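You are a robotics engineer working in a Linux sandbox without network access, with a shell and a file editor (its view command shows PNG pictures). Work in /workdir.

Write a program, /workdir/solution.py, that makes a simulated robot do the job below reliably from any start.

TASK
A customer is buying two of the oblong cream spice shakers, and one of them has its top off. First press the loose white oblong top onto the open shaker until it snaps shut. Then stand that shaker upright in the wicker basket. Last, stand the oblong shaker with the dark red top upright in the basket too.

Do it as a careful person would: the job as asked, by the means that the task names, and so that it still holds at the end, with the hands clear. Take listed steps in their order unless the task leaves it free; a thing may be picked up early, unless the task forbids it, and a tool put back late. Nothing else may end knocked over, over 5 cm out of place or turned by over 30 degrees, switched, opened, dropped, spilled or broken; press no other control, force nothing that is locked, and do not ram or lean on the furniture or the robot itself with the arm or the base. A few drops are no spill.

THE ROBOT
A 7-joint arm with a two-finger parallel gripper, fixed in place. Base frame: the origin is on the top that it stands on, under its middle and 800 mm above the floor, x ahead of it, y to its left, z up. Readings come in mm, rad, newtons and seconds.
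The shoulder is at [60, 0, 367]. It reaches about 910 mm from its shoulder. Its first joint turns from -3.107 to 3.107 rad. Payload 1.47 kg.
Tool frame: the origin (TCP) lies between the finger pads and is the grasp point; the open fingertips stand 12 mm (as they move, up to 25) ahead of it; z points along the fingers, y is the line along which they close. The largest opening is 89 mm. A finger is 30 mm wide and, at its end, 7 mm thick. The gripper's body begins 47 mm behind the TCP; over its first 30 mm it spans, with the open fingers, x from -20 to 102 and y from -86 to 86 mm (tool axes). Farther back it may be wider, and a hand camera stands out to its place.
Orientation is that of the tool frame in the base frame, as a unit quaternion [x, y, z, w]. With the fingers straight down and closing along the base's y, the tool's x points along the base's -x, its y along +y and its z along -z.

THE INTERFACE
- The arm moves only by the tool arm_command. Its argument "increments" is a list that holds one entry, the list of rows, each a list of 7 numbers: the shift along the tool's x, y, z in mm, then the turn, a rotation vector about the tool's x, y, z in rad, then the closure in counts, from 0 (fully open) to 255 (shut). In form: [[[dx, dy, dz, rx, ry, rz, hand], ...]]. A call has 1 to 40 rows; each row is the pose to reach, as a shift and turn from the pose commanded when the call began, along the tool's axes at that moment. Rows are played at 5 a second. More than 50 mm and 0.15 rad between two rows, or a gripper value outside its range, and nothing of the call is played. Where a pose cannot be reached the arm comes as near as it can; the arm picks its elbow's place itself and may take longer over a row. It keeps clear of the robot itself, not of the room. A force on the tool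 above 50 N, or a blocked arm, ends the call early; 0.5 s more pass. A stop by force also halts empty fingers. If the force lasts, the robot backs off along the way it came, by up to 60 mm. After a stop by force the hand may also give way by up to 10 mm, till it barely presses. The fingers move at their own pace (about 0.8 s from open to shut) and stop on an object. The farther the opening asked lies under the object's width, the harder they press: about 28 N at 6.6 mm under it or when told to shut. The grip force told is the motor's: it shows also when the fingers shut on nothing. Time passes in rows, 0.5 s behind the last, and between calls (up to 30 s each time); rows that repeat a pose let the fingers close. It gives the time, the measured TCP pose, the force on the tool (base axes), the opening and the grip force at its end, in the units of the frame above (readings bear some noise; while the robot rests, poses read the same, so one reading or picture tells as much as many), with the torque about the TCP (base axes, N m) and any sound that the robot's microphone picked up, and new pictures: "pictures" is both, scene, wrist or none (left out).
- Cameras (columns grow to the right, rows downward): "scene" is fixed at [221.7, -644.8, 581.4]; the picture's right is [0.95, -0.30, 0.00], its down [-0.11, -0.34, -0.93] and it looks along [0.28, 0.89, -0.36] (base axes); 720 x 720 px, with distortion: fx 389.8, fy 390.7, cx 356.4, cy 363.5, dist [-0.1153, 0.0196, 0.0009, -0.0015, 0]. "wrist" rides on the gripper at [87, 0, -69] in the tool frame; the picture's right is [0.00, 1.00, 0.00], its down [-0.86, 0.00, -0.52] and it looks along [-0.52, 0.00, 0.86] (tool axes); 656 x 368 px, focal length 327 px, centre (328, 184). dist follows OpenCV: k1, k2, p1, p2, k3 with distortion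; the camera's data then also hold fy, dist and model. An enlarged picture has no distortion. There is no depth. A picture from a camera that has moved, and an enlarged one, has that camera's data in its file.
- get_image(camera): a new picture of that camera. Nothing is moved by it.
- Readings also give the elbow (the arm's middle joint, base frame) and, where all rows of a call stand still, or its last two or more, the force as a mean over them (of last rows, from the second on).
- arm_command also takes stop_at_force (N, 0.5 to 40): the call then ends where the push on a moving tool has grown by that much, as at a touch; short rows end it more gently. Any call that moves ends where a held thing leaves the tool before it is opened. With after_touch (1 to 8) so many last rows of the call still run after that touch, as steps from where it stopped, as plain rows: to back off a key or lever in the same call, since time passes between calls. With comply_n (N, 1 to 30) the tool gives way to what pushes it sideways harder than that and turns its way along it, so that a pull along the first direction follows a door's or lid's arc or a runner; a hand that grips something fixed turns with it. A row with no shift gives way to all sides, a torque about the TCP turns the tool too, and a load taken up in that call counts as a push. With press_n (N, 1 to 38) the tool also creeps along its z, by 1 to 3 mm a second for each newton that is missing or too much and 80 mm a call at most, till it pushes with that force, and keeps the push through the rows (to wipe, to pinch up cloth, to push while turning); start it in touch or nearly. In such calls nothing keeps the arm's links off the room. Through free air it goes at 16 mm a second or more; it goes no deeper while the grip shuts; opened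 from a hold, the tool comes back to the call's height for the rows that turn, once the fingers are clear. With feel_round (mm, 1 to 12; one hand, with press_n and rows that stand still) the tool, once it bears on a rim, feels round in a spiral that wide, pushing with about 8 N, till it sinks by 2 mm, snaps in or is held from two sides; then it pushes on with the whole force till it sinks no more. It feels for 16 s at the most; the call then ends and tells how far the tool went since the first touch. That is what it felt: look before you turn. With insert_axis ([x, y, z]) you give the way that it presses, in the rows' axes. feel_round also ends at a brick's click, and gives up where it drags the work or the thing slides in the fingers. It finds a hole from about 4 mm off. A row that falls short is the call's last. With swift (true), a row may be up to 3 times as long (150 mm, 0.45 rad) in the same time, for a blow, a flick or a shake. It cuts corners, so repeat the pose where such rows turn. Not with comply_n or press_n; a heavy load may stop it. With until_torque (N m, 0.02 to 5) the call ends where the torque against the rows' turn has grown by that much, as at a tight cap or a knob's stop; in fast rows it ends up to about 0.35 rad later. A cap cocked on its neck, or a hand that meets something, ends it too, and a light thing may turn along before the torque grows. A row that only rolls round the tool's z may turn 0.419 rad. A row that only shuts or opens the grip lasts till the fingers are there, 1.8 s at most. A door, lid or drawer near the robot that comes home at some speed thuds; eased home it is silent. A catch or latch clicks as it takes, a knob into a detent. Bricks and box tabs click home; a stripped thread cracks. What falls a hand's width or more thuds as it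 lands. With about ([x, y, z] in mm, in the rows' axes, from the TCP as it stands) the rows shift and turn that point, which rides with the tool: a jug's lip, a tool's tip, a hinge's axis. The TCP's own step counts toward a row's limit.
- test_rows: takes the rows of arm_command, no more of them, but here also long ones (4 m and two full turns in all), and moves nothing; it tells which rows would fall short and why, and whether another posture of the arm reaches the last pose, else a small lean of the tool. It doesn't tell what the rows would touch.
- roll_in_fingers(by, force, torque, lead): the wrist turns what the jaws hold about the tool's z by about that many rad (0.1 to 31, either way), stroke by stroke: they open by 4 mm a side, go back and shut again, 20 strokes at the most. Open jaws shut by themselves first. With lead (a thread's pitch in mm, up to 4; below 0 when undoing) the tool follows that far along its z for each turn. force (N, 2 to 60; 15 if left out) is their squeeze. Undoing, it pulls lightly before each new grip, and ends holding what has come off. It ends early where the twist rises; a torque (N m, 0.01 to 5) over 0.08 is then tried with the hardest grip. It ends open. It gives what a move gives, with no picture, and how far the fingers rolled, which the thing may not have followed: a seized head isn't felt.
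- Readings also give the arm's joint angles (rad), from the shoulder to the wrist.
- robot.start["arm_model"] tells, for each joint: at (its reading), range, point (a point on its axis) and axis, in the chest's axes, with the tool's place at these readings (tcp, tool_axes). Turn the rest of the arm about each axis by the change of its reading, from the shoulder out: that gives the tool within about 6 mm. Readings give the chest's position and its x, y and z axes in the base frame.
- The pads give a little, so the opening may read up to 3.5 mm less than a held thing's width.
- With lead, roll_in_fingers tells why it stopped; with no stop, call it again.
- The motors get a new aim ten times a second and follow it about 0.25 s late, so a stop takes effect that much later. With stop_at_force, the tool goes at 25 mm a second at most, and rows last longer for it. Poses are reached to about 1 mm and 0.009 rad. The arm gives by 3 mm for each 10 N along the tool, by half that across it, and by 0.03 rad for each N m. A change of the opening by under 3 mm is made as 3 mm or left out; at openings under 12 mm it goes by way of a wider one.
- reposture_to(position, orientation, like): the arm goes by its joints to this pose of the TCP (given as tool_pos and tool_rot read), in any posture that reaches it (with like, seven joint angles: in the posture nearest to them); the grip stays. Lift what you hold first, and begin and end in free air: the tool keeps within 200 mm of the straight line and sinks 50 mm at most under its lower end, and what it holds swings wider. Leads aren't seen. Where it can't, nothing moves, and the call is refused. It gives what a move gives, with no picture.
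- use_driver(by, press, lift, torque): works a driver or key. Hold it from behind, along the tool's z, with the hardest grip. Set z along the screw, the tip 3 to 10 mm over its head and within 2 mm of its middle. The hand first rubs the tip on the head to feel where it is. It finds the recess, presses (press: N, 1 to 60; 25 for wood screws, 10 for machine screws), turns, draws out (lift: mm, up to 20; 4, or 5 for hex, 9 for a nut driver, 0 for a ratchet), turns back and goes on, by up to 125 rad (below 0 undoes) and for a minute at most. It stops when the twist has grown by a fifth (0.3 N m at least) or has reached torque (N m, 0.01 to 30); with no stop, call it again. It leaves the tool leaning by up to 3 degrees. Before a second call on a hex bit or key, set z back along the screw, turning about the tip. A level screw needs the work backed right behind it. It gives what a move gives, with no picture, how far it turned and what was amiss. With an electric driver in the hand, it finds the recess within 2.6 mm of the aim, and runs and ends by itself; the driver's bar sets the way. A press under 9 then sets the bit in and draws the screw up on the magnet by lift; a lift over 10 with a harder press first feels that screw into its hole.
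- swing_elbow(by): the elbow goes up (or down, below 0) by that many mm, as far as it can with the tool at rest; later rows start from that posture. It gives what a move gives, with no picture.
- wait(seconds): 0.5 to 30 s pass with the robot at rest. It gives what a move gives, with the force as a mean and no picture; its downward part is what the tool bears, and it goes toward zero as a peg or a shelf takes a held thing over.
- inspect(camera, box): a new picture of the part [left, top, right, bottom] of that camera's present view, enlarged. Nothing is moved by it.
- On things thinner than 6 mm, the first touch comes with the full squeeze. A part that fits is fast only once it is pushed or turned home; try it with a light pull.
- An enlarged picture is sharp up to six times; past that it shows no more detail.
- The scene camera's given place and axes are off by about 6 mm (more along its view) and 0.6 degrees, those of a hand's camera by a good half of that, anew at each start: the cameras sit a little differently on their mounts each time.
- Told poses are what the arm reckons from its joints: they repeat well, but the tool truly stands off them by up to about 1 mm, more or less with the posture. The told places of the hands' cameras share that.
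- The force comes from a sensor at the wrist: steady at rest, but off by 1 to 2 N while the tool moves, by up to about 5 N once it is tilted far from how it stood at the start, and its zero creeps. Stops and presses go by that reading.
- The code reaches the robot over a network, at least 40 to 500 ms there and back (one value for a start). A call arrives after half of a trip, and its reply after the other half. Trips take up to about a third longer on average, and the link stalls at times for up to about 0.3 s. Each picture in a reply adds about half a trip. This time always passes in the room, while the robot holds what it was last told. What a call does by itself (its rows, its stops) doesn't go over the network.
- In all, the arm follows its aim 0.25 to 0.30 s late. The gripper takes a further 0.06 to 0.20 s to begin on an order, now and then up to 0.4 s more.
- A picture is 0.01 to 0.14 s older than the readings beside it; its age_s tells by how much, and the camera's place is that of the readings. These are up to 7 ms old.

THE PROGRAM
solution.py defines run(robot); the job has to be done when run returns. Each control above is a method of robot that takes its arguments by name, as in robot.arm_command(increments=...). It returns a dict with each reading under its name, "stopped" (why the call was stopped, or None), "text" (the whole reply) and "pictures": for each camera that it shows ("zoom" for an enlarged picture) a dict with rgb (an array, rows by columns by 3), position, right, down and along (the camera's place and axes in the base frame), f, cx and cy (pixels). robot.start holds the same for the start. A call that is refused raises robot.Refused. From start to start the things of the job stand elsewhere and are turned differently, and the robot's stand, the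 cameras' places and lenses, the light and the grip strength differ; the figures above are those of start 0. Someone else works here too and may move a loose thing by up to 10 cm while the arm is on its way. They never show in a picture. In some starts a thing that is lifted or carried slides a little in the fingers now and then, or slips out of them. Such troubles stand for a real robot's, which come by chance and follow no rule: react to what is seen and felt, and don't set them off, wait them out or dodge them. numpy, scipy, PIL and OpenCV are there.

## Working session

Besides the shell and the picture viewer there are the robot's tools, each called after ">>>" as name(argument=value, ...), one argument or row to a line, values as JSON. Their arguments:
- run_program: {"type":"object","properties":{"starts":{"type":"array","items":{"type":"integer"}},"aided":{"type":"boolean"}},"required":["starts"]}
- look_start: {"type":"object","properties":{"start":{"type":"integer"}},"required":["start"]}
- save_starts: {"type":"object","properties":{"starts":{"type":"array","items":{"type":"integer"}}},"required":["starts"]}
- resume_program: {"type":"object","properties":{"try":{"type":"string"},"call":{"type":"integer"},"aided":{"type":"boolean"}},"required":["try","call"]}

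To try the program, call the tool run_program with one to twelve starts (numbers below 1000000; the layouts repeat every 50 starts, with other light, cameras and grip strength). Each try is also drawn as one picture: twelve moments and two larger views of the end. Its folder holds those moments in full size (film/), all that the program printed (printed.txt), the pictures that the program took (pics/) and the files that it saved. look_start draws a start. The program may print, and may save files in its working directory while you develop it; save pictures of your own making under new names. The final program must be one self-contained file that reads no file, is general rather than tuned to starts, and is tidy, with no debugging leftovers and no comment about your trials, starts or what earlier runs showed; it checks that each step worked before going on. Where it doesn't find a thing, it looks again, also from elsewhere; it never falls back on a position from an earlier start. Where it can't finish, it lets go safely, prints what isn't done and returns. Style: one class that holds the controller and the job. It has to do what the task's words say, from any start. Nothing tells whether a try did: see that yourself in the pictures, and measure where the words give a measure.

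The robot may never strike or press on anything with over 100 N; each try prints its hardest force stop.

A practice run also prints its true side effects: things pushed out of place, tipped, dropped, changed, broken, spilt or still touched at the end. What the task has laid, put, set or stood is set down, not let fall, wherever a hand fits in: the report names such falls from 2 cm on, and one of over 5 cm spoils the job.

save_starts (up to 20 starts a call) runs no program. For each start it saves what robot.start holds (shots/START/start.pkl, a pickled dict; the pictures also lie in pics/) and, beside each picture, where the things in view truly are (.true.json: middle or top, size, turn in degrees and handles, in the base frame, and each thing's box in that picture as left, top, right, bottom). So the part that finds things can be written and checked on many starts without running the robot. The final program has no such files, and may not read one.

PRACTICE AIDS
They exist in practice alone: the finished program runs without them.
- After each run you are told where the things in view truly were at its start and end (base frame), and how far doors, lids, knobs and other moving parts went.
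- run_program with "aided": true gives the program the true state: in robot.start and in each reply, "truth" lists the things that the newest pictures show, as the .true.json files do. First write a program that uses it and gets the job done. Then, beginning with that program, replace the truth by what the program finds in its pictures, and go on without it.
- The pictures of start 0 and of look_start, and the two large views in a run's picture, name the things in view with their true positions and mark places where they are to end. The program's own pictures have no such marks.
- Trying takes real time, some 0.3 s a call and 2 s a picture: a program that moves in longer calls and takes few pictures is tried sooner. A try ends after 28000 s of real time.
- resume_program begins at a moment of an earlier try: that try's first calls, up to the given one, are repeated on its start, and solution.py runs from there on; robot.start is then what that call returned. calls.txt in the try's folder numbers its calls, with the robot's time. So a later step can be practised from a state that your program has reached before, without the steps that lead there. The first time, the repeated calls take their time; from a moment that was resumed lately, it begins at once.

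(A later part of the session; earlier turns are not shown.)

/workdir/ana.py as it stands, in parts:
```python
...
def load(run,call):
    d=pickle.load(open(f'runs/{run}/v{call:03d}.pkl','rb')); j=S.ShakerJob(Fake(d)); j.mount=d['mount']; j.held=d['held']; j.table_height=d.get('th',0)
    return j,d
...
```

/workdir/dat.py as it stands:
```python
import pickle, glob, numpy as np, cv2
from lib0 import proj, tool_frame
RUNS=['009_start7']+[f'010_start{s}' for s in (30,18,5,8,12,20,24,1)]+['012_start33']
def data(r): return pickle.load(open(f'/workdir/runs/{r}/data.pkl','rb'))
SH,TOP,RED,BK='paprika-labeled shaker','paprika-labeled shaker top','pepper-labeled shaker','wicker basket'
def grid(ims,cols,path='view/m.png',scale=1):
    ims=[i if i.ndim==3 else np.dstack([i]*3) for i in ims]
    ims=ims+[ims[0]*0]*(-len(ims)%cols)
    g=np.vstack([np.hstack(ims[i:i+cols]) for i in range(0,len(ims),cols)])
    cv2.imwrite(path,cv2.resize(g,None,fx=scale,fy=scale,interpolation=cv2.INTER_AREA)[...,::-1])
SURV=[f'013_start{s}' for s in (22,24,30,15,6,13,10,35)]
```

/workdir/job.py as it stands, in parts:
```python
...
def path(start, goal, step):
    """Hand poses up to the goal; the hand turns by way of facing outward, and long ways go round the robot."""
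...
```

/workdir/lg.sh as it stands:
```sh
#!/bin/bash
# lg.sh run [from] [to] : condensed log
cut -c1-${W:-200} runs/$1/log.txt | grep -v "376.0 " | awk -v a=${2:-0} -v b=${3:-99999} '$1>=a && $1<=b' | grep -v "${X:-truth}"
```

```bash
cd /workdir && python3 sm.py 033 30; W=210 ./lg.sh 033_start228 20 125 | head -150
```

```text
033_start207 >open >top th-0.03 th0.10 aim(q.98,.98) s+0.0 p-0.2 snap14 | lowq [(0.79, 'basket', '156'), (0.8, 'basket', '112'), (0.81, 'basket', '142')]
033_start215 >open >top th0.06 th0.37 aim(q.99,.77) s-0.3 p-0.1 snap22 | lowq [(0.7, 'basket', '146'), (0.71, 'basket', '140'), (0.71, 'basket', '170')]
033_start218 >open !29:the open shaker is not where i >open >top th0.44 th0.61 aim(q.98,.96) s+0.5 p-0.0 snap30 | lowq [(0.15, 'open', '29'), (0.78, 'basket', '137'), (0.79, 'basket', '162')]
033_start228 >open >top th0.02 th-0.12 aim(q.99,.54) s+0.2 p+0.1 snap30 | lowq [(0.23, 'basket', '161'), (0.54, 'top', '81'), (0.79, 'basket', '174')]
033_start229 >open >top th-1.04 th-0.96 aim(q.98,.94) s+0.7 p+0.3 snap14 | lowq [(0.76, 'basket', '135'), (0.77, 'basket', '141'), (0.78, 'basket', '112')]
033_start230 UNW !64:the open shaker is not in sigh !125:the open shaker is not in sigh UNW UNW UNW UNW UNW !202:the open shaker is not in sigh UNW UNW >open !276:missed the open shaker') UNW UNW UNW !359:the open shaker is not in sigh UNW !432:the open shaker is not in sigh UNW !506:the open shaker is not in sigh UNW !579:the open shaker is not in sigh | lowq [(0.2, 'open', '275'), (0.48, 'open', '202'), (0.5, 'open', '125')]
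033_start231 >top th-0.40 th0.14 aim(q.99,.99) s+0.3 p-0.2 snap22 | lowq [(0.78, 'basket', '117'), (0.79, 'basket', '123'), (0.8, 'basket', '146')]
033_start232 >open >top th0.24 th0.62 aim(q.99,.67) s+7.5 aim(q.99,.70) s-0.1 p-0.2 snap22 UNW | lowq [(0.65, 'white', '141'), (0.67, 'top', '91'), (0.69, 'basket', '156')]
033_start233 >top th0.56 th0.46 aim(q1.00,.57) s+0.3 p+0.1 snap30 UNW | lowq [(0.57, 'top', '60'), (0.7, 'white', '94'), (0.76, 'basket', '85')]
033_start234 >open >top th0.90 th0.65 aim(q.99,.56) s-0.1 p+0.2 snap22 | lowq [(0.56, 'top', '84'), (0.78, 'basket', '130'), (0.83, 'basket', '114')]
033_start235 >open !29:the open shaker is not where i >open >top th0.28 th0.37 aim(q.99,.98) s+0.2 p-0.2 snap30 | lowq [(0.15, 'open', '29'), (0.78, 'basket', '139'), (0.78, 'basket', '171')]
033_start236 >open >top th1.36 th1.62 aim(q.99,.98) s+0.6 p-0.1 snap22 | lowq [(0.76, 'basket', '107'), (0.76, 'basket', '130'), (0.77, 'basket', '136')]
  21   38.6  things {'basket': '[533.5 -53.0 0.00 0.36]', 'red': '[270.5 20.4 0.00 1.57]', 'open': '[772.8 -78.7 0.00 1.89]', 'top': '[840.9 21.5 0.00 1.57]'} {shift=[-1.40 -3.20 -5.90], turn=[-0.00 0.00 -0.00]
  21   38.6 close_shaker
  21   38.6   locate top
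  21   38.6     travel [802.3 20.4 160.9 0.03 0.55]
  24   52.7     fit top [840.9 21.5 0.00 1.57] -> [840.5 20.7 0.00 1.57] 89.9deg q=0.98
  24   52.7   locate open
  24   52.7     travel [734.4 -74.5 160.9 -0.11 0.55]
  26   57.3     fit open [772.8 -78.7 0.00 1.89] -> [772.1 -79.6 0.00 1.89] 108.5deg q=1.00
  26   57.3   shaker_may_stay
  26   57.3    = shaker_may_stay False 
  26   57.3   bring_near open
  26   57.3     pick open
  26   57.3       travel [771.0 -76.4 136.9 -1.25 0.04]
  29   63.7       fit open [772.1 -79.6 0.00 1.89] -> [771.1 -80.3 0.00 1.89] 108.5deg q=0.99
  32   68.7       fit open [771.1 -80.3 0.00 1.89] -> [771.3 -80.3 0.00 1.89] 108.5deg q=0.99
  33   70.9       *  {'stop_at_force': 6} tcp [770.7, -80.3, 61.9] F [-0.1, -0.4, 0.1] w 62.6 
  34   72.8      = pick {kind=open, pose=[772.1 -79.5 62.0 -1.25 0.04], lean=0.04, width=39.20, yaw=0, opening=63.20, offset=[-2.28 -0.31 62.1], square=True, cost=0.22} 
  34   72.8     choose_site {kind=open, pose=[772.1 -79.5 62.0 -1.25 0.04], lean=0.04, width=39.20, yaw=0, opening=63.20, offset=[-2.28 -0.31 62.1], square=True, cost=0.22}
  34   72.8      = choose_site {place=[731.8 -93.9 0.00], pose=[731.4 -93.6 62.1 4.97 0.04], cost=1.30, enclosed=False} cpu 10.7
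  34   72.8     put_down {place=[731.8 -93.9 0.00], pose=[731.4 -93.6 62.1 4.97 0.04], cost=1.30, enclosed=False}
  34   72.8       travel [731.4 -93.6 76.1 4.97 0.04]
  37   89.0       *  {'stop_at_force': 3} tcp [731.7, -93.5, 62.3] F [0.1, -0.3, 0.9] w 38.5 stopped in row 11: the force on the tool changed by as much as was asked; the commanded po
  41   95.4     locate open
  41   95.4       travel [693.5 -88.6 160.9 -0.14 0.55]
  44  100.8       fit open [731.8 -93.9 0.00 -1.31] -> [732.2 -93.0 0.00 -1.31] -75.2deg q=1.00
  44  100.8   take_top
  44  100.8     bring_near top
  44  100.8       pick top
  44  100.8         travel [814.9 20.7 92.2 -0.00 0.35]
  47  105.8         fit top [840.5 20.7 0.00 1.57] -> [840.5 20.6 0.00 1.57] 90.0deg q=0.99
  49  108.9         fit top [840.5 20.6 0.00 1.57] -> [840.5 20.4 0.00 1.57] 90.0deg q=0.98
  50  111.0         *  {'stop_at_force': 6} tcp [838.2, 20.5, 27.1] F [0.4, -0.4, 0.0] w 88.9 
  50  111.0         feel_table
  51  113.3           *  {'stop_at_force': 3} tcp [838.5, 20.5, 16.5] F [0.5, -0.2, 0.2] w 88.9 stopped in row 7: the force on the tool changed by as much as was asked; the commanded pos
  52  114.4          = feel_table True 
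  52  114.4          table_height 0.02
  54  117.3        = pick {kind=top, pose=[840.5 20.7 21.8 -0.00 0.35], lean=0.35, width=78, yaw=1.57, opening=89.00, offset=[-8.3 0.21 20.9], square=False, cost=0.55} 
  54  117.3       choose_site {kind=top, pose=[840.5 20.7 21.8 -0.00 0.35], lean=0.35, width=78, yaw=1.57, opening=89.00, offset=[-8.3 0.21 20.9], square=False, cost=0.55}
  54  117.3        = choose_site {place=[755.8 34.1 0.00], pose=[756.4 34.1 22.5 6.02 0.35], cost=0.44, enclosed=False} cpu 1.2
  54  117.3       put_down {place=[755.8 34.1 0.00], pose=[756.4 34.1 22.5 6.02 0.35], cost=0.44, enclosed=False}
  54  117.3         travel [756.4 34.1 36.5 6.02 0.35]
  57  124.6         *  {'stop_at_force': 3} tcp [756.8, 34.1, 22.6] F [0.8, -0.1, 0.7] w 78.1 stopped in row 10: the force on the tool changed by as much as was asked; the commanded po
  60  129.4       locate top
  60  129.4         travel [717.2 32.2 160.9 0.05 0.55]
  63  133.8         fit top [755.8 34.1 0.00 1.31] -> [756.5 35.0 0.00 1.31] 75.1deg q=0.99
  63  133.8     pick top
  63  133.8       travel [756.5 35.0 99.6 1.31 0.00]
  66  140.2       fit top [756.5 35.0 0.00 1.31] -> [756.6 35.9 0.00 1.31] 74.8deg q=0.97
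  69  145.3       fit top [756.6 35.9 0.00 1.31] -> [756.5 36.0 0.00 1.31] 74.8deg q=0.96
  70  147.5       *  {'stop_at_force': 6} tcp [756.8, 35.6, 31.0] F [0.5, -0.4, 0.2] w 70.9 
  70  147.5       feel_table
  71  150.2         *  {'stop_at_force': 3} tcp [757.1, 35.9, 18.1] F [0.2, -0.2, 1.2] w 70.9 stopped in row 10: the force on the tool changed by as much as was asked; the commanded po
  72  151.3        = feel_table True 
  72  151.3        table_height -0.12
  78  158.8      = pick {kind=top, pose=[756.5 35.0 24.6 1.31 0.00], lean=0.00, width=47.00, yaw=0, opening=71.00, offset=[-0.60 -0.29 25.0], square=True, cost=-1.94} 
  78  158.8   seat_top
  78  158.8     aim_top
  78  158.8       travel [720.3 -49.2 162.0 -1.31 0.00]
  81  167.5       fit open [732.2 -93.0 0.00 -1.31] -> [731.3 -93.5 0.00 -1.31] -75.2deg q=0.99
  81  167.5       fit top [721.1 -47.7 137.0 -1.30] -> [720.4 -48.3 137.0 -1.30] -74.5deg q=0.54
  81  167.5      = aim_top [732.1 -95.2 77.0 -1.32 0.00] 
  88  178.3     *  {'stop_at_force': 3} tcp [733.5, -94.8, 77.1] F [0.4, -0.2, 0.7] w 47.2 stopped in row 10: the force on the tool changed by as much as was asked; the commanded po
  92  185.3   press_top
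  92  185.3     travel [731.3 -93.5 150.0 -1.31 0.00]
  95  188.8     fit white [731.3 -93.5 0.00 -1.31] -> [731.5 -92.6 0.00 -1.31] -75.2deg q=0.90
 102  199.8     *  {'stop_at_force': 3} tcp [731.9, -92.4, 91.3] F [0.0, -0.4, 0.8] w 0.0 stopped in row 10: the force on the tool changed by as much as was asked; the commanded po
 103  201.9     *  {'press_n': 14, 'comply_n': 2} tcp [734.6, -92.1, 90.9] F [-2.4, 0.2, 14.9] w 0.0 
 104  204.0     *  {'press_n': 22, 'comply_n': 2} tcp [734.8, -92.0, 90.7] F [-1.1, -0.1, 20.6] w 0.0 
 105  206.1     *  {'press_n': 30, 'comply_n': 2} tcp [734.9, -92.0, 89.8] F [-1.5, -0.1, 28.4] w 0.0  heard: snap
 106  208.0     *  {'press_n': 12, 'comply_n': 2} tcp [732.1, -92.3, 90.5] F [3.9, -1.5, 12.7] w 0.0 
 107  209.8     *  {'press_n': 2, 'comply_n': 2} tcp [728.6, -91.5, 89.8] F [1.5, -0.9, 3.1] w 0.0 
 109  214.2 stand_in_basket white
 109  214.2   locate basket
 109  214.2     travel [534.0 -53.1 301.8 -0.11 0.42]
 112  220.5     fit basket [533.5 -53.0 0.00 0.36] -> [531.8 -51.2 0.00 0.31] 17.8deg q=0.83
 112  220.5   locate white
 112  220.5     travel [693.3 -87.3 160.9 -0.14 0.55]
 115  225.5     fit white [731.5 -92.6 0.00 -1.31] -> [729.1 -91.7 0.00 -1.31] -75.3deg q=0.99
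 115  225.5   pick white
 115  225.5     travel [729.1 -91.7 145.1 -1.31 0.00]
 118  231.1     fit white [729.1 -91.7 0.00 -1.31] -> [727.7 -92.4 0.00 -1.31] -75.0deg q=0.89
 122  236.9     fit white [727.7 -92.4 0.00 -1.31] -> [727.8 -92.5 0.00 -1.31] -75.0deg q=0.88
 123  239.2     *  {'stop_at_force': 6} tcp [727.4, -92.2, 69.8] F [0.2, -0.4, 0.1] w 70.6 
 124  241.0    = pick {kind=white, pose=[729.1 -91.7 70.1 -1.31 0.00], lean=0.00, width=47.00, yaw=0, opening=71.00, offset=[-0.11 0.13 69.9], square=True, cost=0.06} 
 124  241.0   site_in_basket
 124  241.0     travel [571.9 -38.3 171.9 -1.26 0.00]
```

View /workdir/runs/033_start228/film.png

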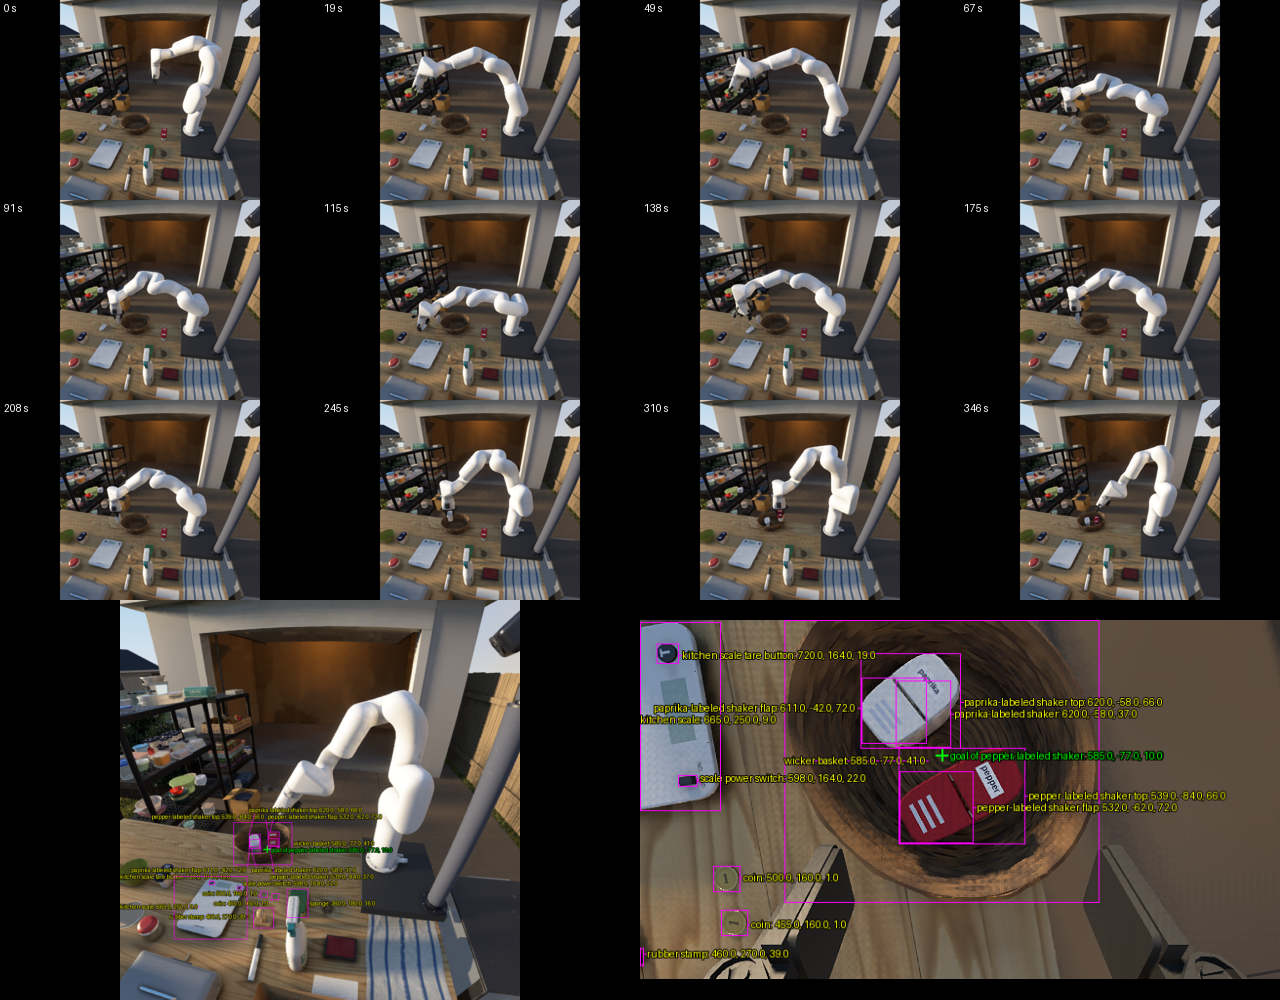

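```bash
cd /workdir && W=210 ./lg.sh 033_start228 124 180 | head -90; sed -n 125,172p runs/033_start228/calls.txt | tr '\n' ';'; ls runs/033_start228 runs/033_start228/pics | head -80; cat wrap_dev.py
```

```text
 124  241.0    = pick {kind=white, pose=[729.1 -91.7 70.1 -1.31 0.00], lean=0.00, width=47.00, yaw=0, opening=71.00, offset=[-0.11 0.13 69.9], square=True, cost=0.06} 
 124  241.0   site_in_basket
 124  241.0     travel [571.9 -38.3 171.9 -1.26 0.00]
 127  246.5     fit basket [531.8 -51.2 0.00 0.31] -> [530.6 -50.4 0.00 0.31] 18.0deg q=0.88
 127  246.5    = site_in_basket {place=[571.8 -38.3 7.0], pose=[571.9 -38.3 76.9 -1.26 0.00], enclosed=True} 
 127  246.5   put_down {place=[571.8 -38.3 7.0], pose=[571.9 -38.3 76.9 -1.26 0.00], enclosed=True}
 128  250.9     *  {'stop_at_force': 4} tcp [572.5, -38.6, 90.1] F [0.2, -0.4, -0.3] w 47.2 
 129  253.6     *  {'stop_at_force': 3} tcp [572.5, -38.2, 76.8] F [0.5, -0.5, 0.3] w 47.2 stopped in row 9: the force on the tool changed by as much as was asked; the commanded pos
 133  260.3   locate basket
 133  260.3     travel [532.3 -51.2 301.8 -0.11 0.42]
 136  266.4     fit basket [531.8 -51.2 0.00 0.31] -> [531.6 -51.1 0.00 0.31] 17.7deg q=0.84
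 136  266.4   locate white
 136  266.4     travel [533.3 -35.4 167.9 -0.07 0.55]
 139  271.6     fit white [571.8 -38.3 7.0 -1.26] -> [573.1 -37.8 7.0 -1.25] -71.8deg q=0.98
 139  271.6 stand_in_basket red
 139  271.6   locate basket
 139  271.6     travel [532.1 -51.2 301.8 -0.11 0.42]
 142  276.9     fit basket [531.6 -51.1 0.00 0.31] -> [531.5 -51.0 0.00 0.31] 17.6deg q=0.82
 142  276.9   locate red
 142  276.9     travel [336.7 26.9 193.8 0.10 0.03]
 145  281.9     fit red [270.5 20.4 0.00 1.57] -> [270.8 20.1 0.00 1.57] 90.0deg q=0.98
 145  281.9   pick red
 145  281.9     travel [270.8 20.1 145.1 1.57 0.00]
 148  288.2     fit red [270.8 20.1 0.00 1.57] -> [270.2 21.3 0.00 1.57] 90.0deg q=0.98
 151  293.0     fit red [270.2 21.3 0.00 1.57] -> [270.3 21.3 0.00 1.57] 90.0deg q=0.96
 152  295.8     *  {'stop_at_force': 6} tcp [269.2, 22.1, 72.5] F [0.5, -0.2, 0.1] w 70.9 
 158  303.6     *   tcp [271.2, 21.7, 71.0] F [-1.9, -0.9, 10.6] w 47.2 
 158  303.6    = pick {kind=red, pose=[270.8 20.1 70.1 1.57 0.00], lean=0.00, width=47.00, yaw=0, opening=71.00, offset=[0.04 -0.81 71.1], square=True, cost=0.07} 
 158  303.6   site_in_basket
 158  303.6     travel [490.7 -64.0 173.1 -1.26 0.00]
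 160  310.4      q [0.92 0.29 -1.06 2.35 0.40 0.68 0.82]
 161  311.7     fit basket [531.5 -51.0 0.00 0.31] -> [532.9 -48.5 0.00 0.37] 21.3deg q=0.23
 163  315.4     travel [539.5 -86.1 173.1 -1.26 0.00]
 165  319.7      q [0.74 0.48 -0.95 2.14 0.56 0.79 0.69]
 165  319.7    = site_in_basket {place=[540.3 -85.8 7.0], pose=[539.5 -86.1 78.1 -1.26 0.00], enclosed=True} 
 165  319.7   put_down {place=[540.3 -85.8 7.0], pose=[539.5 -86.1 78.1 -1.26 0.00], enclosed=True}
 166  324.0     *  {'stop_at_force': 4} tcp [539.9, -85.5, 92.6] F [0.7, -0.4, -0.1] w 47.2 
 167  326.8     *  {'stop_at_force': 3} tcp [539.3, -85.8, 77.9] F [0.4, -0.4, 0.4] w 47.2 stopped in row 10: the force on the tool changed by as much as was asked; the commanded po
 171  333.4   locate basket
 171  333.4     travel [542.0 -67.6 295.9 -0.14 0.55]
 173  338.2      q [0.96 -0.35 -1.15 2.49 -0.85 0.35 0.63]
 174  339.5     fit basket [580.3 -73.0 0.00 0.31] -> [583.2 -77.2 0.00 0.48] 27.3deg q=0.79
 174  339.5   locate red
 174  339.5     travel [502.3 -79.0 167.9 -0.18 0.55]
 177  344.4     fit red [540.3 -85.8 7.0 -1.26] -> [539.5 -83.5 7.0 -1.25] -71.4deg q=0.90
 177  344.4 let_go
125 242.9 s arm_command;126 245.2 s arm_command;127 246.5 s arm_command;128 250.9 s arm_command;129 253.6 s arm_command;130 255.5 s arm_command;131 256.9 s arm_command;132 258.4 s arm_command;133 260.3 s arm_command;134 262.0 s arm_command;135 265.2 s arm_command;136 266.4 s arm_command;137 267.9 s arm_command;138 270.3 s arm_command;139 271.6 s arm_command;140 274.4 s arm_command;141 275.7 s arm_command;142 276.9 s arm_command;143 279.2 s arm_command;144 280.7 s arm_command;145 281.9 s arm_command;146 285.6 s arm_command;147 286.9 s arm_command;148 288.2 s arm_command;149 290.2 s arm_command;150 291.7 s arm_command;151 293.0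 s arm_command;152 295.8 s arm_command;153 297.1 s arm_command;154 298.2 s arm_command;155 299.2 s arm_command;156 300.4 s arm_command;157 301.5 s arm_command;158 303.6 s arm_command;159 304.7 s arm_command;160 310.4 s arm_command;161 311.7 s arm_command;162 314.1 s arm_command;163 315.4 s arm_command;164 317.6 s arm_command;165 319.7 s arm_command;166 324.0 s arm_command;167 326.8 s arm_command;168 328.6 s arm_command;169 330.1 s arm_command;170 331.6 s arm_command;171 333.4 s arm_command;172 335.1 s arm_command;runs/033_start228:
calls.txt
film
film.png
log.txt
pics
printed.txt
solution.py
state21.pkl
v005.pkl
v007.pkl
v009.pkl
v011.pkl
v013.pkl
v015.pkl
v017.pkl
v019.pkl
v021.pkl
v024.pkl
v026.pkl
v029.pkl
v032.pkl
v044.pkl
v047.pkl
v049.pkl
v063.pkl
v066.pkl
v069.pkl
v081.pkl
v095.pkl
v112.pkl
v115.pkl
v118.pkl
v122.pkl
v127.pkl
v136.pkl
v139.pkl
v142.pkl
v145.pkl
v148.pkl
v151.pkl
v161.pkl
v163.pkl
v174.pkl
v177.pkl

runs/033_start228/pics:
000_scene.json
000_scene.png
000_wrist.json
000_wrist.png
006_wrist.json
006_wrist.png
008_wrist.json
008_wrist.png
011_wrist.json
011_wrist.png
014_wrist.json
014_wrist.png
016_wrist.json
016_wrist.png
019_wrist.json
019_wrist.png
021_wrist.json
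021_wrist.png
024_wrist.json
024_wrist.png
027_wrist.json
027_wrist.png
031_wrist.json
031_wrist.png
034_wrist.json
034_wrist.png
038_wrist.json
038_wrist.png
042_wrist.json
042_wrist.png
058_wrist.json
058_wrist.png
062_wrist.json


# ================= dev wrapper
import time as _time, pickle as _pickle, traceback as _tb
_LOG = open('log.txt', 'w')
_N = {'calls': 0, 'depth': 0, 't': 0.0, 'truth': {}, 'last': None}
_NAMES = {'paprika-labeled shaker': 'SH', 'paprika-labeled shaker top': 'TOP', 'pepper-labeled shaker top': 'RED', 'wicker basket': 'BK'}
def _fmt(v):
    if isinstance(v, np.ndarray) and v.size < 12 or isinstance(v, list) and len(v) < 8 and all(np.isscalar(x) for x in v):
        return '[' + ' '.join(f'{x:.2f}' if abs(x) < 7 else f'{x:.1f}' for x in np.ravel(v)) + ']'
    if isinstance(v, Record):
        return '{' + ', '.join(f'{k}={_fmt(x)}' for k, x in vars(v).items() if k not in ('picture', 'cues', 'tool', 'axes', 'centre', 'eye', 'f', 'tcp')) + '}'
    if isinstance(v, (float, np.floating)): return f'{v:.2f}'
    if isinstance(v, tuple): return '(' + ', '.join(map(_fmt, v)) + ')'
    if isinstance(v, (str, int, bool, np.bool_)) or v is None: return str(v)
    return '<%s>' % type(v).__name__
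def _log(*a):
    print(f"{_N['calls']:4d} {_N['t']:6.1f} " + '  ' * _N['depth'] + ' '.join(map(str, a)), file=_LOG); _LOG.flush()
def _truth(reply):
    out = []
    for t in reply.get('truth') or []:
        if isinstance(t, dict) and t.get('name') in _NAMES and 'centre' in t:
            out.append(f"{_NAMES[t['name']]}={t['centre']} {t.get('yaw')}deg" + (f" tilt{t['tilt']}" if t.get('tilt') else ''))
    return '; '.join(out)
class _Robot:
    def __init__(self, robot): self._r = robot; self.start = robot.start; self.Refused = robot.Refused
    def __getattr__(self, name):
        def call(**kw):
            try:
                r = getattr(self._r, name)(**kw)
            except self.Refused as e:
                _N['calls'] += 1
                _log('REFUSED', name, e); raise
            _N['calls'] += 1; _N['t'] = r.get('time', _N['t']); _N['last'] = r
            heard = [l for l in r['text'].splitlines() if l.startswith('heard')]
            opts = {k: v for k, v in kw.items() if k not in ('increments', 'position', 'orientation', 'like', 'pictures')}
            if r['stopped'] or heard or opts or name != 'arm_command' or np.abs(r['ft_force']).max() > 8:
                _log('*', name if name != 'arm_command' else '', opts or '', 'tcp', r['tool_pos'], 'F', r['ft_force'], 'w', r['gripper_width'], (r['stopped'] or '')[:90], *heard)
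            if r.get('pictures') and r.get('truth'): _log('  truth', _truth(r))
            return r
        return call
def _wrap(cls, name):
    f = getattr(cls, name)
    def g(self, *a, **k):
        _log(name, *map(_fmt, a)); _N['depth'] += 1; t0 = _time.process_time()
        try:
            r = f(self, *a, **k)
        except Exception as e:
            _N['depth'] -= 1; _log('!!', name, repr(e)); raise
        _N['depth'] -= 1
        if r is not None: _log(' =', name, _fmt(r), f'cpu {_time.process_time() - t0:.1f}' if _time.process_time() - t0 > 1 else '')
        if name in ('travel', 'unwind') and abs(self.joints[2]) > 0.8: _log(' q', _fmt(np.array(self.joints)))
        if name == 'feel_table': _log(' table_height %.2f' % self.table_height)
        if name == 'survey':
            _log(' things', {k: _fmt(v) for k, v in self.things.items()}, _fmt(self.mount))
            _pickle.dump({k: v for k, v in vars(self).items() if k != 'robot'}, open('state%d.pkl' % _N['calls'], 'wb'))
        return r
    setattr(cls, name, g)
for _n in ('turn_top_over roll_to survey close_shaker shaker_may_stay bring_near take_top seat_top aim_top press_top stand_in_basket site_in_basket pick put_down '
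           'let_go choose_site locate unwind travel feel_table').split() + _EXTRA:
    if hasattr(ShakerJob, _n): _wrap(ShakerJob, _n)
_look = ShakerJob.look
def _l(self, *a, **k):
    v = _look(self, *a, **k)
    _pickle.dump(dict(pic=v.picture, p=v.tcp, R=v.tool, w=self.width, held=self.held, mount=self.mount, th=self.table_height, truth=_N['last'].get('truth'), q=self.joints), open('v%03d.pkl' % _N['calls'], 'wb'))
    return v
ShakerJob.look = _l
_fit = fit
def fit(kind, views, pose, *a, **k):
    r = _fit(kind, views, pose, *a, **k)
    if len(views) < 3 and (not a or a[0] != (6, 4, 2.5)): _log('fit', kind, _fmt(np.array(pose)), '->', _fmt(r[0]), f'{np.degrees(r[0][3]):.1f}deg q={r[1]:.2f}')
    return r
def run(robot):
    try:
        ShakerJob(_Robot(robot)).run()
    except Exception:
        _log(_tb.format_exc()); print(_tb.format_exc()[-600:])
    print('calls', _N['calls'], 'time', _N['t'])
```

```bash
cd /workdir && python3 vw.py /tmp/a.png 3 640 033_start228:142,145,148,151,161,163; ls runs/033_start228/film; python3 - <<'E'
import pickle,numpy as np
for c in (139,142,145,148,151,161):
    v=pickle.load(open('runs/033_start228/v%03d.pkl'%c,'rb')) if 0 else None
E
cat vw.py; cat ana.py | head -40
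```

```text
00_0s.png
01_19s.png
02_49s.png
03_67s.png
04_91s.png
05_115s.png
06_138s.png
07_175s.png
08_208s.png
09_245s.png
10_310s.png
11_346s.png
# vw.py out cols width run:call ...
import sys,pickle,cv2,numpy as np
out,cols,W=sys.argv[1],int(sys.argv[2]),int(sys.argv[3]); ims=[]
for a in sys.argv[4:]:
    r,cs=a.split(':')
    for c in cs.split(','):
        im=pickle.load(open(f'runs/{r}/v{int(c):03d}.pkl','rb'))['pic']['rgb'][...,::-1]
        im=cv2.resize(im,(W,W*368//656),interpolation=cv2.INTER_AREA if W<656 else cv2.INTER_CUBIC); cv2.putText(im,f'{r}:{c}',(3,14),0,.45,(0,255,255),1); ims.append(im)
while len(ims)%cols: ims.append(ims[0]*0)
cv2.imwrite(out,np.vstack([np.hstack(ims[i:i+cols]) for i in range(0,len(ims),cols)]))
import sys,glob,pickle,numpy as np, job as S
from off import Fake
NM={'paprika-labeled shaker':'open','paprika-labeled shaker top':'top','pepper-labeled shaker top':'red'}
def load(run,call):
    d=pickle.load(open(f'runs/{run}/v{call:03d}.pkl','rb')); j=S.ShakerJob(Fake(d)); j.mount=d['mount']; j.held=d['held']; j.table_height=d.get('th',0)
    return j,d
def calls(run): return sorted(int(f[-7:-4]) for f in glob.glob(f'runs/{run}/v*.pkl'))
if __name__=='__main__':
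  run=sys.argv[1]
  for c in calls(run):
    if c<int(sys.argv[2]) or c>int(sys.argv[3]): continue
    j,d=load(run,c)
    if not j.mount.known: continue
    v=j.look(mask_load=False)
    for t in d['truth']:
        k=NM.get(t['name'])
        if not k or t.get('tilt'): continue
        z=t['foot_top_z'][0] if k!='red' else t['foot_top_z'][0]-51
        p=np.r_[t['centre'][:2],z,np.radians(t['yaw'])]
        f,q=S.fit(k,[v],p,(6,4,2))
        if q<0.8: continue
        e=f-p; et=e[:3]@S.spin(j.pose[3])
        print(c,k,'tcp',j.pose.round(2)[:3].round(),j.pose[3:].round(2),'at',p[:3],'err base',e[:2].round(1),'along/left',et[:2].round(1),'yaw %.1f q %.2f'%(np.degrees(e[3]),q),'px',S.project(v,p[:3]).round())
  print(j.mount)
```

View /tmp/a.png

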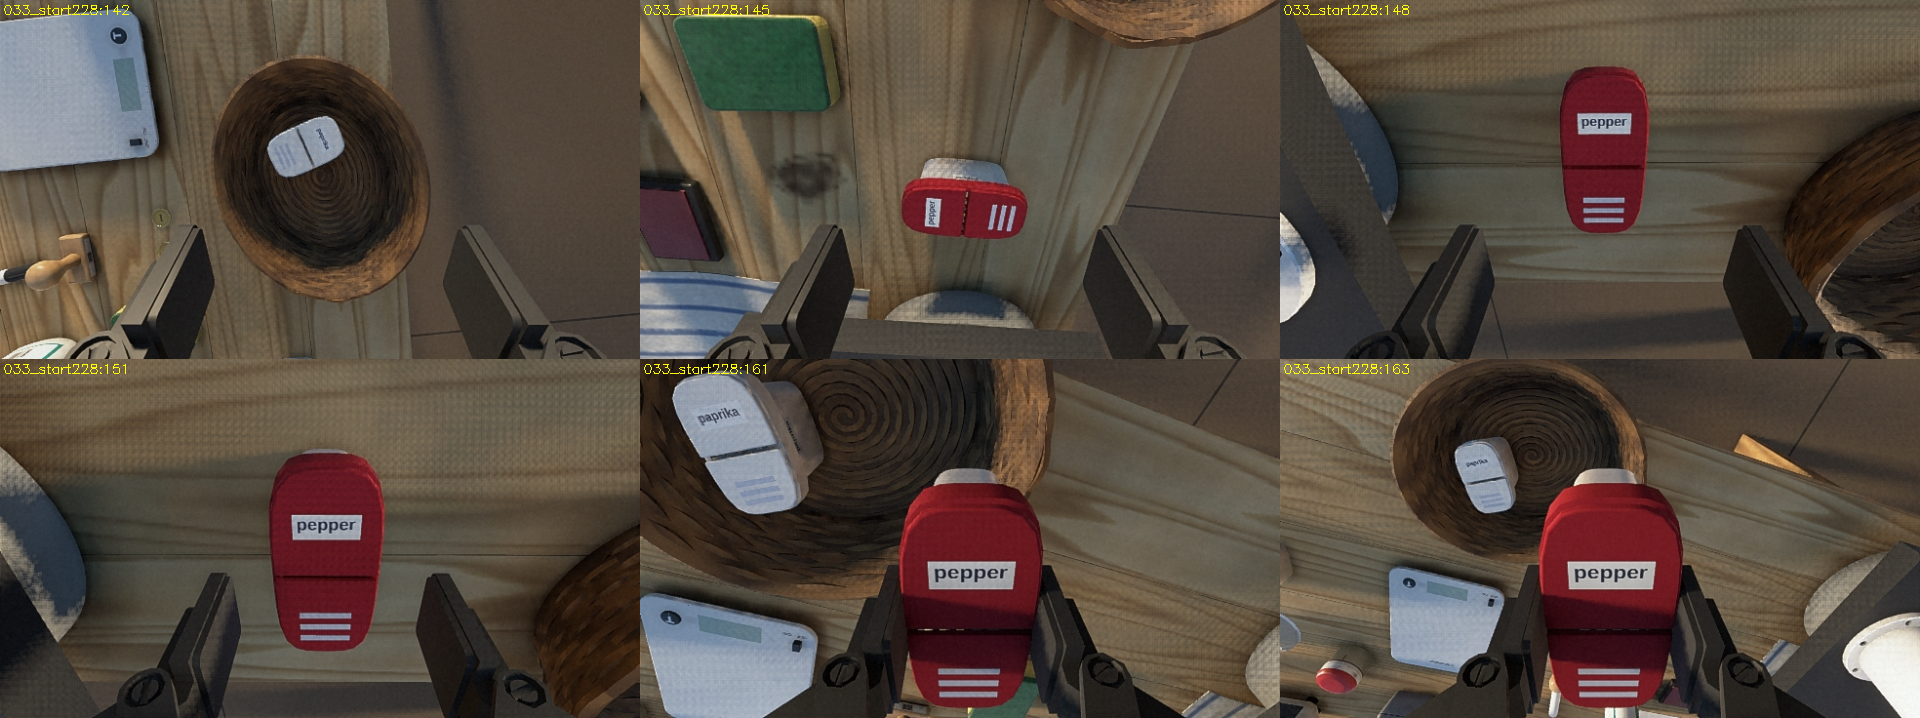

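```bash
cd /workdir && cat > solution.py <<'E'
def run(robot):
    s = robot.start
    print({k: s[k] for k in ('tool_pos', 'tool_rot', 'joint angles', 'elbow', 'ft_force', 'stopped')})
    print(s['text'][:900])
E
python3 - <<'E'
import pickle,sys
sys.path.insert(0,'.')
import numpy as np
for c in (139,142,145,148,151,161):
    v=pickle.load(open('runs/033_start228/v%03d.pkl'%c,'rb')); print(c,v['p'],np.round(v['q'],2))
E
```

```text
139 [533.1        -34.3        167.92237551] [-0.62  0.28  0.75  2.55  1.   -0.3  -0.91]
142 [532.2        -51.6        301.12237551] [ 0.24 -0.2  -0.35  2.48 -0.14  0.44  0.1 ]
145 [336.1         27.4        193.62237551] [ 0.3  -0.46 -0.23  2.9  -0.17  0.68  0.13]
148 [270.4         19.8        144.72237551] [ 0.45 -0.6  -0.56  3.12 -0.56  0.61 -1.12]
151 [270.6         21.         100.32237551] [ 0.5  -0.24 -0.62  3.12 -0.57  0.27 -1.11]
161 [489.5        -64.1        173.92237551] [ 0.92  0.29 -1.06  2.35  0.4   0.68  0.82]
```

>>> resume_program(
  try="runs/033_start228",
  call=159,
)

```text
start 228: the program ran to its end; ended at 305 s after 0 calls; force stops 0; side effects: table shaker/cap is still touched; picture: runs/034_start228/film.png
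truly, at the start (base frame, mm): paprika-labeled shaker middle [772.0, -80.0, 30.0], turned 108.0 degrees; wicker basket middle [534.0, -51.0, 41.0], turned -162.0 degrees; pepper-labeled shaker middle [270.0, 20.0, 30.0], turned -90.0 degrees; pepper-labeled shaker flap middle [270.0, -4.0, 65.0], turned to -0.0 degrees (shut 0.0, open 120.0); pepper-labeled shaker top middle [270.0, 20.0, 59.0], turned -90.0 degrees
truly, at the end (base frame, mm): paprika-labeled shaker middle [573.0, -38.0, 37.0], turned 107.0 degrees; wicker basket middle [534.0, -51.0, 41.0], turned -162.0 degrees; pepper-labeled shaker middle [272.0, 20.0, 30.0], turned -90.0 degrees; pepper-labeled shaker top middle [272.0, 20.0, 59.0], turned -90.0 degrees; pepper-labeled shaker flap middle [272.0, -4.0, 65.0], turned to -0.0 degrees (shut 0.0, open 120.0); sponge middle [360.0, 180.0, 16.0]; coin middle [455.0, 160.0, 1.0], turned -20.0 degrees; coin middle [500.0, 160.0, 1.0], turned -90.0 degrees; paprika-labeled shaker flap middle [567.0, -21.0, 72.0], turned to -0.0 degrees (shut 0.0, open 120.0); ink pad middle [190.0, 310.0, 7.0], turned -90.0 degrees; paprika-labeled shaker top middle [573.0, -38.0, 66.0], turned 108.0 degrees; rubber stamp middle [460.0, 270.0, 39.0], turned 0.0 degrees; spray bottle middle [320.0, 350.0, 135.0], turned -80.0 degrees; scale power switch middle [598.0, 164.0, 22.0], slid to 0.0 (shut 0.0, open 8.0); marker cap middle [449.0, 339.0, 10.0], turned 8.0 degrees; spray bottle trigger middle [314.0, 386.0, 225.0], turned to -0.0 degrees (shut 0.0, open 20.0)
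truly, parts that move: pepper-labeled shaker flap turns from 0 (shut) to 120 (open) degrees: -0 at the start, -0 to -0 on the way, -0 at the end; scale power switch slides from 0 (shut) to 8 (open) mm: 0 at the start, 0 to 0 on the way, 0 at the end; spray bottle trigger turns from 0 (shut) to 20 (open) degrees: -0 at the start, -0 to -0 on the way, -0 at the end; paprika-labeled shaker flap turns from 0 (shut) to 120 (open) degrees: -0 at the start, -0 to -0 on the way, -0 at the end; salt-labeled shaker flap turns from 0 (shut) to 120 (open) degrees: -0 at the start, -0 to -0 on the way, -0 at the end; kitchen scale tare button slides from 0 (shut) to 2 (open) mm: -0 at the start, -0 to -0 on the way, -0 at the end; cash box key turns from 0 (shut) to 90 (open) degrees: 0 at the start, 0 to 0 on the way, 0 at the end; dial turns from 0 (shut) to 355 (open) degrees: 0 at the start, 0 to 0 on the way, 0 at the end
{'tool_pos': [271.1, 21.8, 71.1], 'tool_rot': [0.708, 0.706, -0.002, 0.001], 'joint angles': [0.812, 0.017, -0.593, 3.114, 0.305, 0.017, -1.655], 'elbow': [115.0, 15.1, 658.8], 'ft_force': [-0.8, -0.7, 7.8], 'stopped': None}
time: 304.7
tool_pos: [271.1, 21.8, 71.1]
tool_rot: [0.708, 0.706, -0.002, 0.001]
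ft_force: [-0.8, -0.7, 7.8]
wrist_torque: [0.01, 0.21, 0.01]
gripper_width: 47.2
finger_force: 24.4
joint angles: [0.812, 0.017, -0.593, 3.114, 0.305, 0.017, -1.655]
elbow: [115.0, 15.1, 658.8]
out of reach, approached as far as the arm can: row 1 (row 1: the arm can't take that pose from this posture; short by 21.0 mm and 0.0 rad)
joints allow a turn about the tool's z of: [1.047, -1.745]
chest position: [0.1, -0.0, 367.0]
chest axes: [[1.0, 0.0, 0.0001], [0.0, 1.0, 0.0], [-0.0001, 0.0, 1.0]]
```

```bash
cd /workdir && W=260 ./lg.sh 033_start230 0 130 | grep -v "travel\|  q \[" | head -40; W=220 ./lg.sh 033_start230 255 280 | grep -v "  q \[" | head -40; ls runs/033_start230/v*.pkl | sed 's/.*v//;s/.pkl//' | head -70 | tr '\n' ' '
```

```text
   0    0.0 let_go
   0    0.0 survey
   0    0.0   unwind 0.00
   2    3.8     * reposture_to  tcp [439.2, -0.8, 399.7] F [-0.2, 0.4, -0.5] w 89.0 
  46  150.7     unwind -1.05
  48  151.7       REFUSED reposture_to it found no way there; nothing moved
  57  174.6  things {'red': '[256.0 56.5 0.00 2.35]'} {shift=[25.6 15.6 -19.7], turn=[-0.00 -0.00 0.01], zoom=1.05, known=True}
  57  174.6 close_shaker
  57  174.6   locate top
  60  211.9     fit top [666.6 466.0 0.00 2.35] -> [665.5 465.1 0.00 2.35] 134.7deg q=0.89
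  60  211.9   locate open
  62  214.6     fit open [767.2 480.3 0.00 1.71] -> [760.7 479.8 0.00 1.70] 97.3deg q=0.60
  64  217.6     fit open [618.4 638.1 0.00 2.30] -> [609.0 637.9 0.00 2.34] 134.3deg q=0.52
  64  217.6   !! locate RuntimeError('the open shaker is not in sight')
  64  217.6 !! close_shaker RuntimeError('the open shaker is not in sight')
  64  217.6 let_go
  65  218.9 survey
 116  308.2  things {'red': '[255.8 56.6 0.00 2.30]'} {shift=[24.4 14.8 -18.9], turn=[-0.00 0.00 0.01], zoom=1.05, known=True}
 116  308.2 close_shaker
 116  308.2   locate top
 119  344.8     fit top [666.4 466.6 0.00 2.35] -> [664.7 465.7 0.00 2.35] 134.4deg q=0.91
 119  344.8   locate open
 121  347.3     fit open [766.5 481.0 0.00 1.71] -> [760.4 480.2 0.00 1.70] 97.3deg q=0.71
 125  352.2     fit open [616.3 638.1 0.00 2.44] -> [609.0 637.9 0.00 2.36] 135.4deg q=0.50
 125  352.2   !! locate RuntimeError('the open shaker is not in sight')
 125  352.2 !! close_shaker RuntimeError('the open shaker is not in sight')
 125  352.2 let_go
 126  353.4 survey
 260  588.9  things {'red': '[255.5 56.9 0.00 2.31]'} {shift=[23.0 14.1 -17.7], turn=[-0.00 0.00 0.01], zoom=1.05, known=True}
 260  588.9 close_shaker
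 260  588.9   locate top
 260  588.9     travel [634.5 442.9 160.9 0.66 0.55]
 263  627.8     fit top [665.1 466.4 0.00 2.35] -> [664.3 465.7 0.00 2.35] 134.8deg q=0.97
 263  627.8   locate open
 263  627.8     travel [733.0 459.1 160.9 0.60 0.55]
 265  630.2     fit open [764.9 480.8 0.00 1.71] -> [760.2 478.5 0.00 1.70] 97.4deg q=0.77
 265  630.2     travel [634.8 444.6 160.9 0.66 0.55]
 267  632.8     fit open [665.3 468.2 0.00 2.35] -> [667.5 464.7 0.00 2.35] 134.7deg q=0.91
 267  632.8   shaker_may_stay
 267  632.8    = shaker_may_stay False 
 267  632.8   bring_near open
 267  632.8     pick open
 267  632.8       travel [653.2 450.5 134.3 0.78 0.26]
 270  636.6       fit open [667.5 464.7 0.00 2.35] -> [673.6 474.3 0.00 2.34] 134.0deg q=0.69
 270  636.6       travel [656.7 458.0 133.4 0.77 0.31]
 272  639.0       fit open [673.6 474.3 0.00 2.34] -> [671.9 474.8 0.00 2.34] 133.9deg q=0.70
 275  642.9       fit open [671.9 474.8 0.00 2.34] -> [672.4 474.2 0.00 2.34] 134.0deg q=0.20
 276  644.5     !! pick RuntimeError('missed the open shaker')
 276  644.5   !! bring_near RuntimeError('missed the open shaker')
 276  644.5 !! close_shaker RuntimeError('missed the open shaker')
 276  644.5 let_go
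 278  647.2 survey
005 007 009 011 013 015 017 019 021 023 025 027 029 031 033 036 038 040 042 044 046 053 055 057 060 062 064 069 071 073 075 077 079 081 083 085 087 089 091 093 095 097 099 101 104 106 108 110 112 114 116 119 121 125 129 131 137 143 149 155 157 159 164 166 168 170 172 174 176 178 
```

```bash
cd /workdir && python3 vw.py /tmp/a.png 3 640 033_start230:5,7,9,11,13,15,17,19,21; cat off.py; python3 - <<'E'
import pickle
for c in (5,21,23,27,33,40,46,53):
    d=pickle.load(open('runs/033_start230/v%03d.pkl'%c,'rb')); print(c,d['p'].round(),d['w'],d['mount'])
E
```

```text
import importlib, numpy as np, pickle, cv2, time
import job as S
from dat import *
from scipy.spatial.transform import Rotation
class Fake:
    Refused=KeyError
    def __init__(s,d): s.d=d; s.start=s.arm_command()
    def arm_command(s,**k):
        d=s.d; return dict(tool_pos=d['p'],tool_rot=Rotation.from_matrix(d['R']).as_quat(),gripper_width=d['w'],text='',stopped=None,pictures={'wrist':d['pic']},**{'joint angles':[0]*7})
def view(j,d,**k): j.robot.d=d; return j.look(**k)
def surveyed(r):
    D=data(r); j=S.ShakerJob(Fake(D[0])); V=[view(j,d) for d in D if d['tag']=='survey']
    eyes=np.array([v.eye[:2] for v in V]); j.origin=eyes.min(0)-400; j.size=((eyes.max(0)+400-j.origin)/S.CELL).astype(int)
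    j.calibrate(V); return j,V,D
def draw(j,extra=()):
    H=j.obstacles(); im=cv2.applyColorMap(np.clip(H*2,0,255).astype(np.uint8),cv2.COLORMAP_TURBO)[...,::-1].copy()
    im[H==0]=255; m=(H==0)&(j.free>0); im[m]=(np.array([200,200,200])-np.clip(j.litter[m,None]*120,0,120)*[0,1,1])-40*(j.inland[m,None]<48)
    for kind,pose,col in extra:
        r,c=j.cells(pose[:3]+S.footprint(kind,0)@S.spin(pose[3]).T); cv2.polylines(im,[np.c_[c,r].astype(np.int32)],True,col,2)
    c=np.mean([p[:2] for p in j.things.values()],0); r0,c0=j.cells(c+[20,90])
    return cv2.getRectSubPix(im,(480,480),(float(c0),float(r0)))[::-1,::-1]
5 [ 360. -109.  377.] 89.0 namespace(shift=array([0., 0., 0.]), turn=array([0., 0., 0.]), zoom=1.0, known=False)
21 [746. 250. 376.] 89.0 namespace(shift=array([0., 0., 0.]), turn=array([0., 0., 0.]), zoom=1.0, known=False)
23 [618. 470. 376.] 89.0 namespace(shift=array([ 7.4,  6.6, -3.6]), turn=array([-0.00159592,  0.0045368 ,  0.00159359]), zoom=np.float64(1.01711188615347), known=True)
27 [305. 206. 376.] 89.0 namespace(shift=array([ 7.4,  6.6, -3.6]), turn=array([-0.00159592,  0.0045368 ,  0.00159359]), zoom=np.float64(1.01711188615347), known=True)
33 [ 618. -469.  376.] 89.0 namespace(shift=array([ 23. ,  13.4, -18.3]), turn=array([-0.00213473,  0.00662615,  0.00295973]), zoom=np.float64(1.0479429786851293), known=True)
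40 [220. 277. 377.] 89.0 namespace(shift=array([ 23. ,  13.4, -18.3]), turn=array([-0.00213473,  0.00662615,  0.00295973]), zoom=np.float64(1.0479429786851293), known=True)
46 [ 423. -633.  377.] 89.0 namespace(shift=array([ 26. ,  15. , -21.1]), turn=array([-0.00249298,  0.00504851,  0.00621084]), zoom=np.float64(1.0546779944940776), known=True)
53 [184. 719. 376.] 89.0 namespace(shift=array([ 26. ,  15. , -21.1]), turn=array([-0.00249298,  0.00504851,  0.00621084]), zoom=np.float64(1.0546779944940776), known=True)
```

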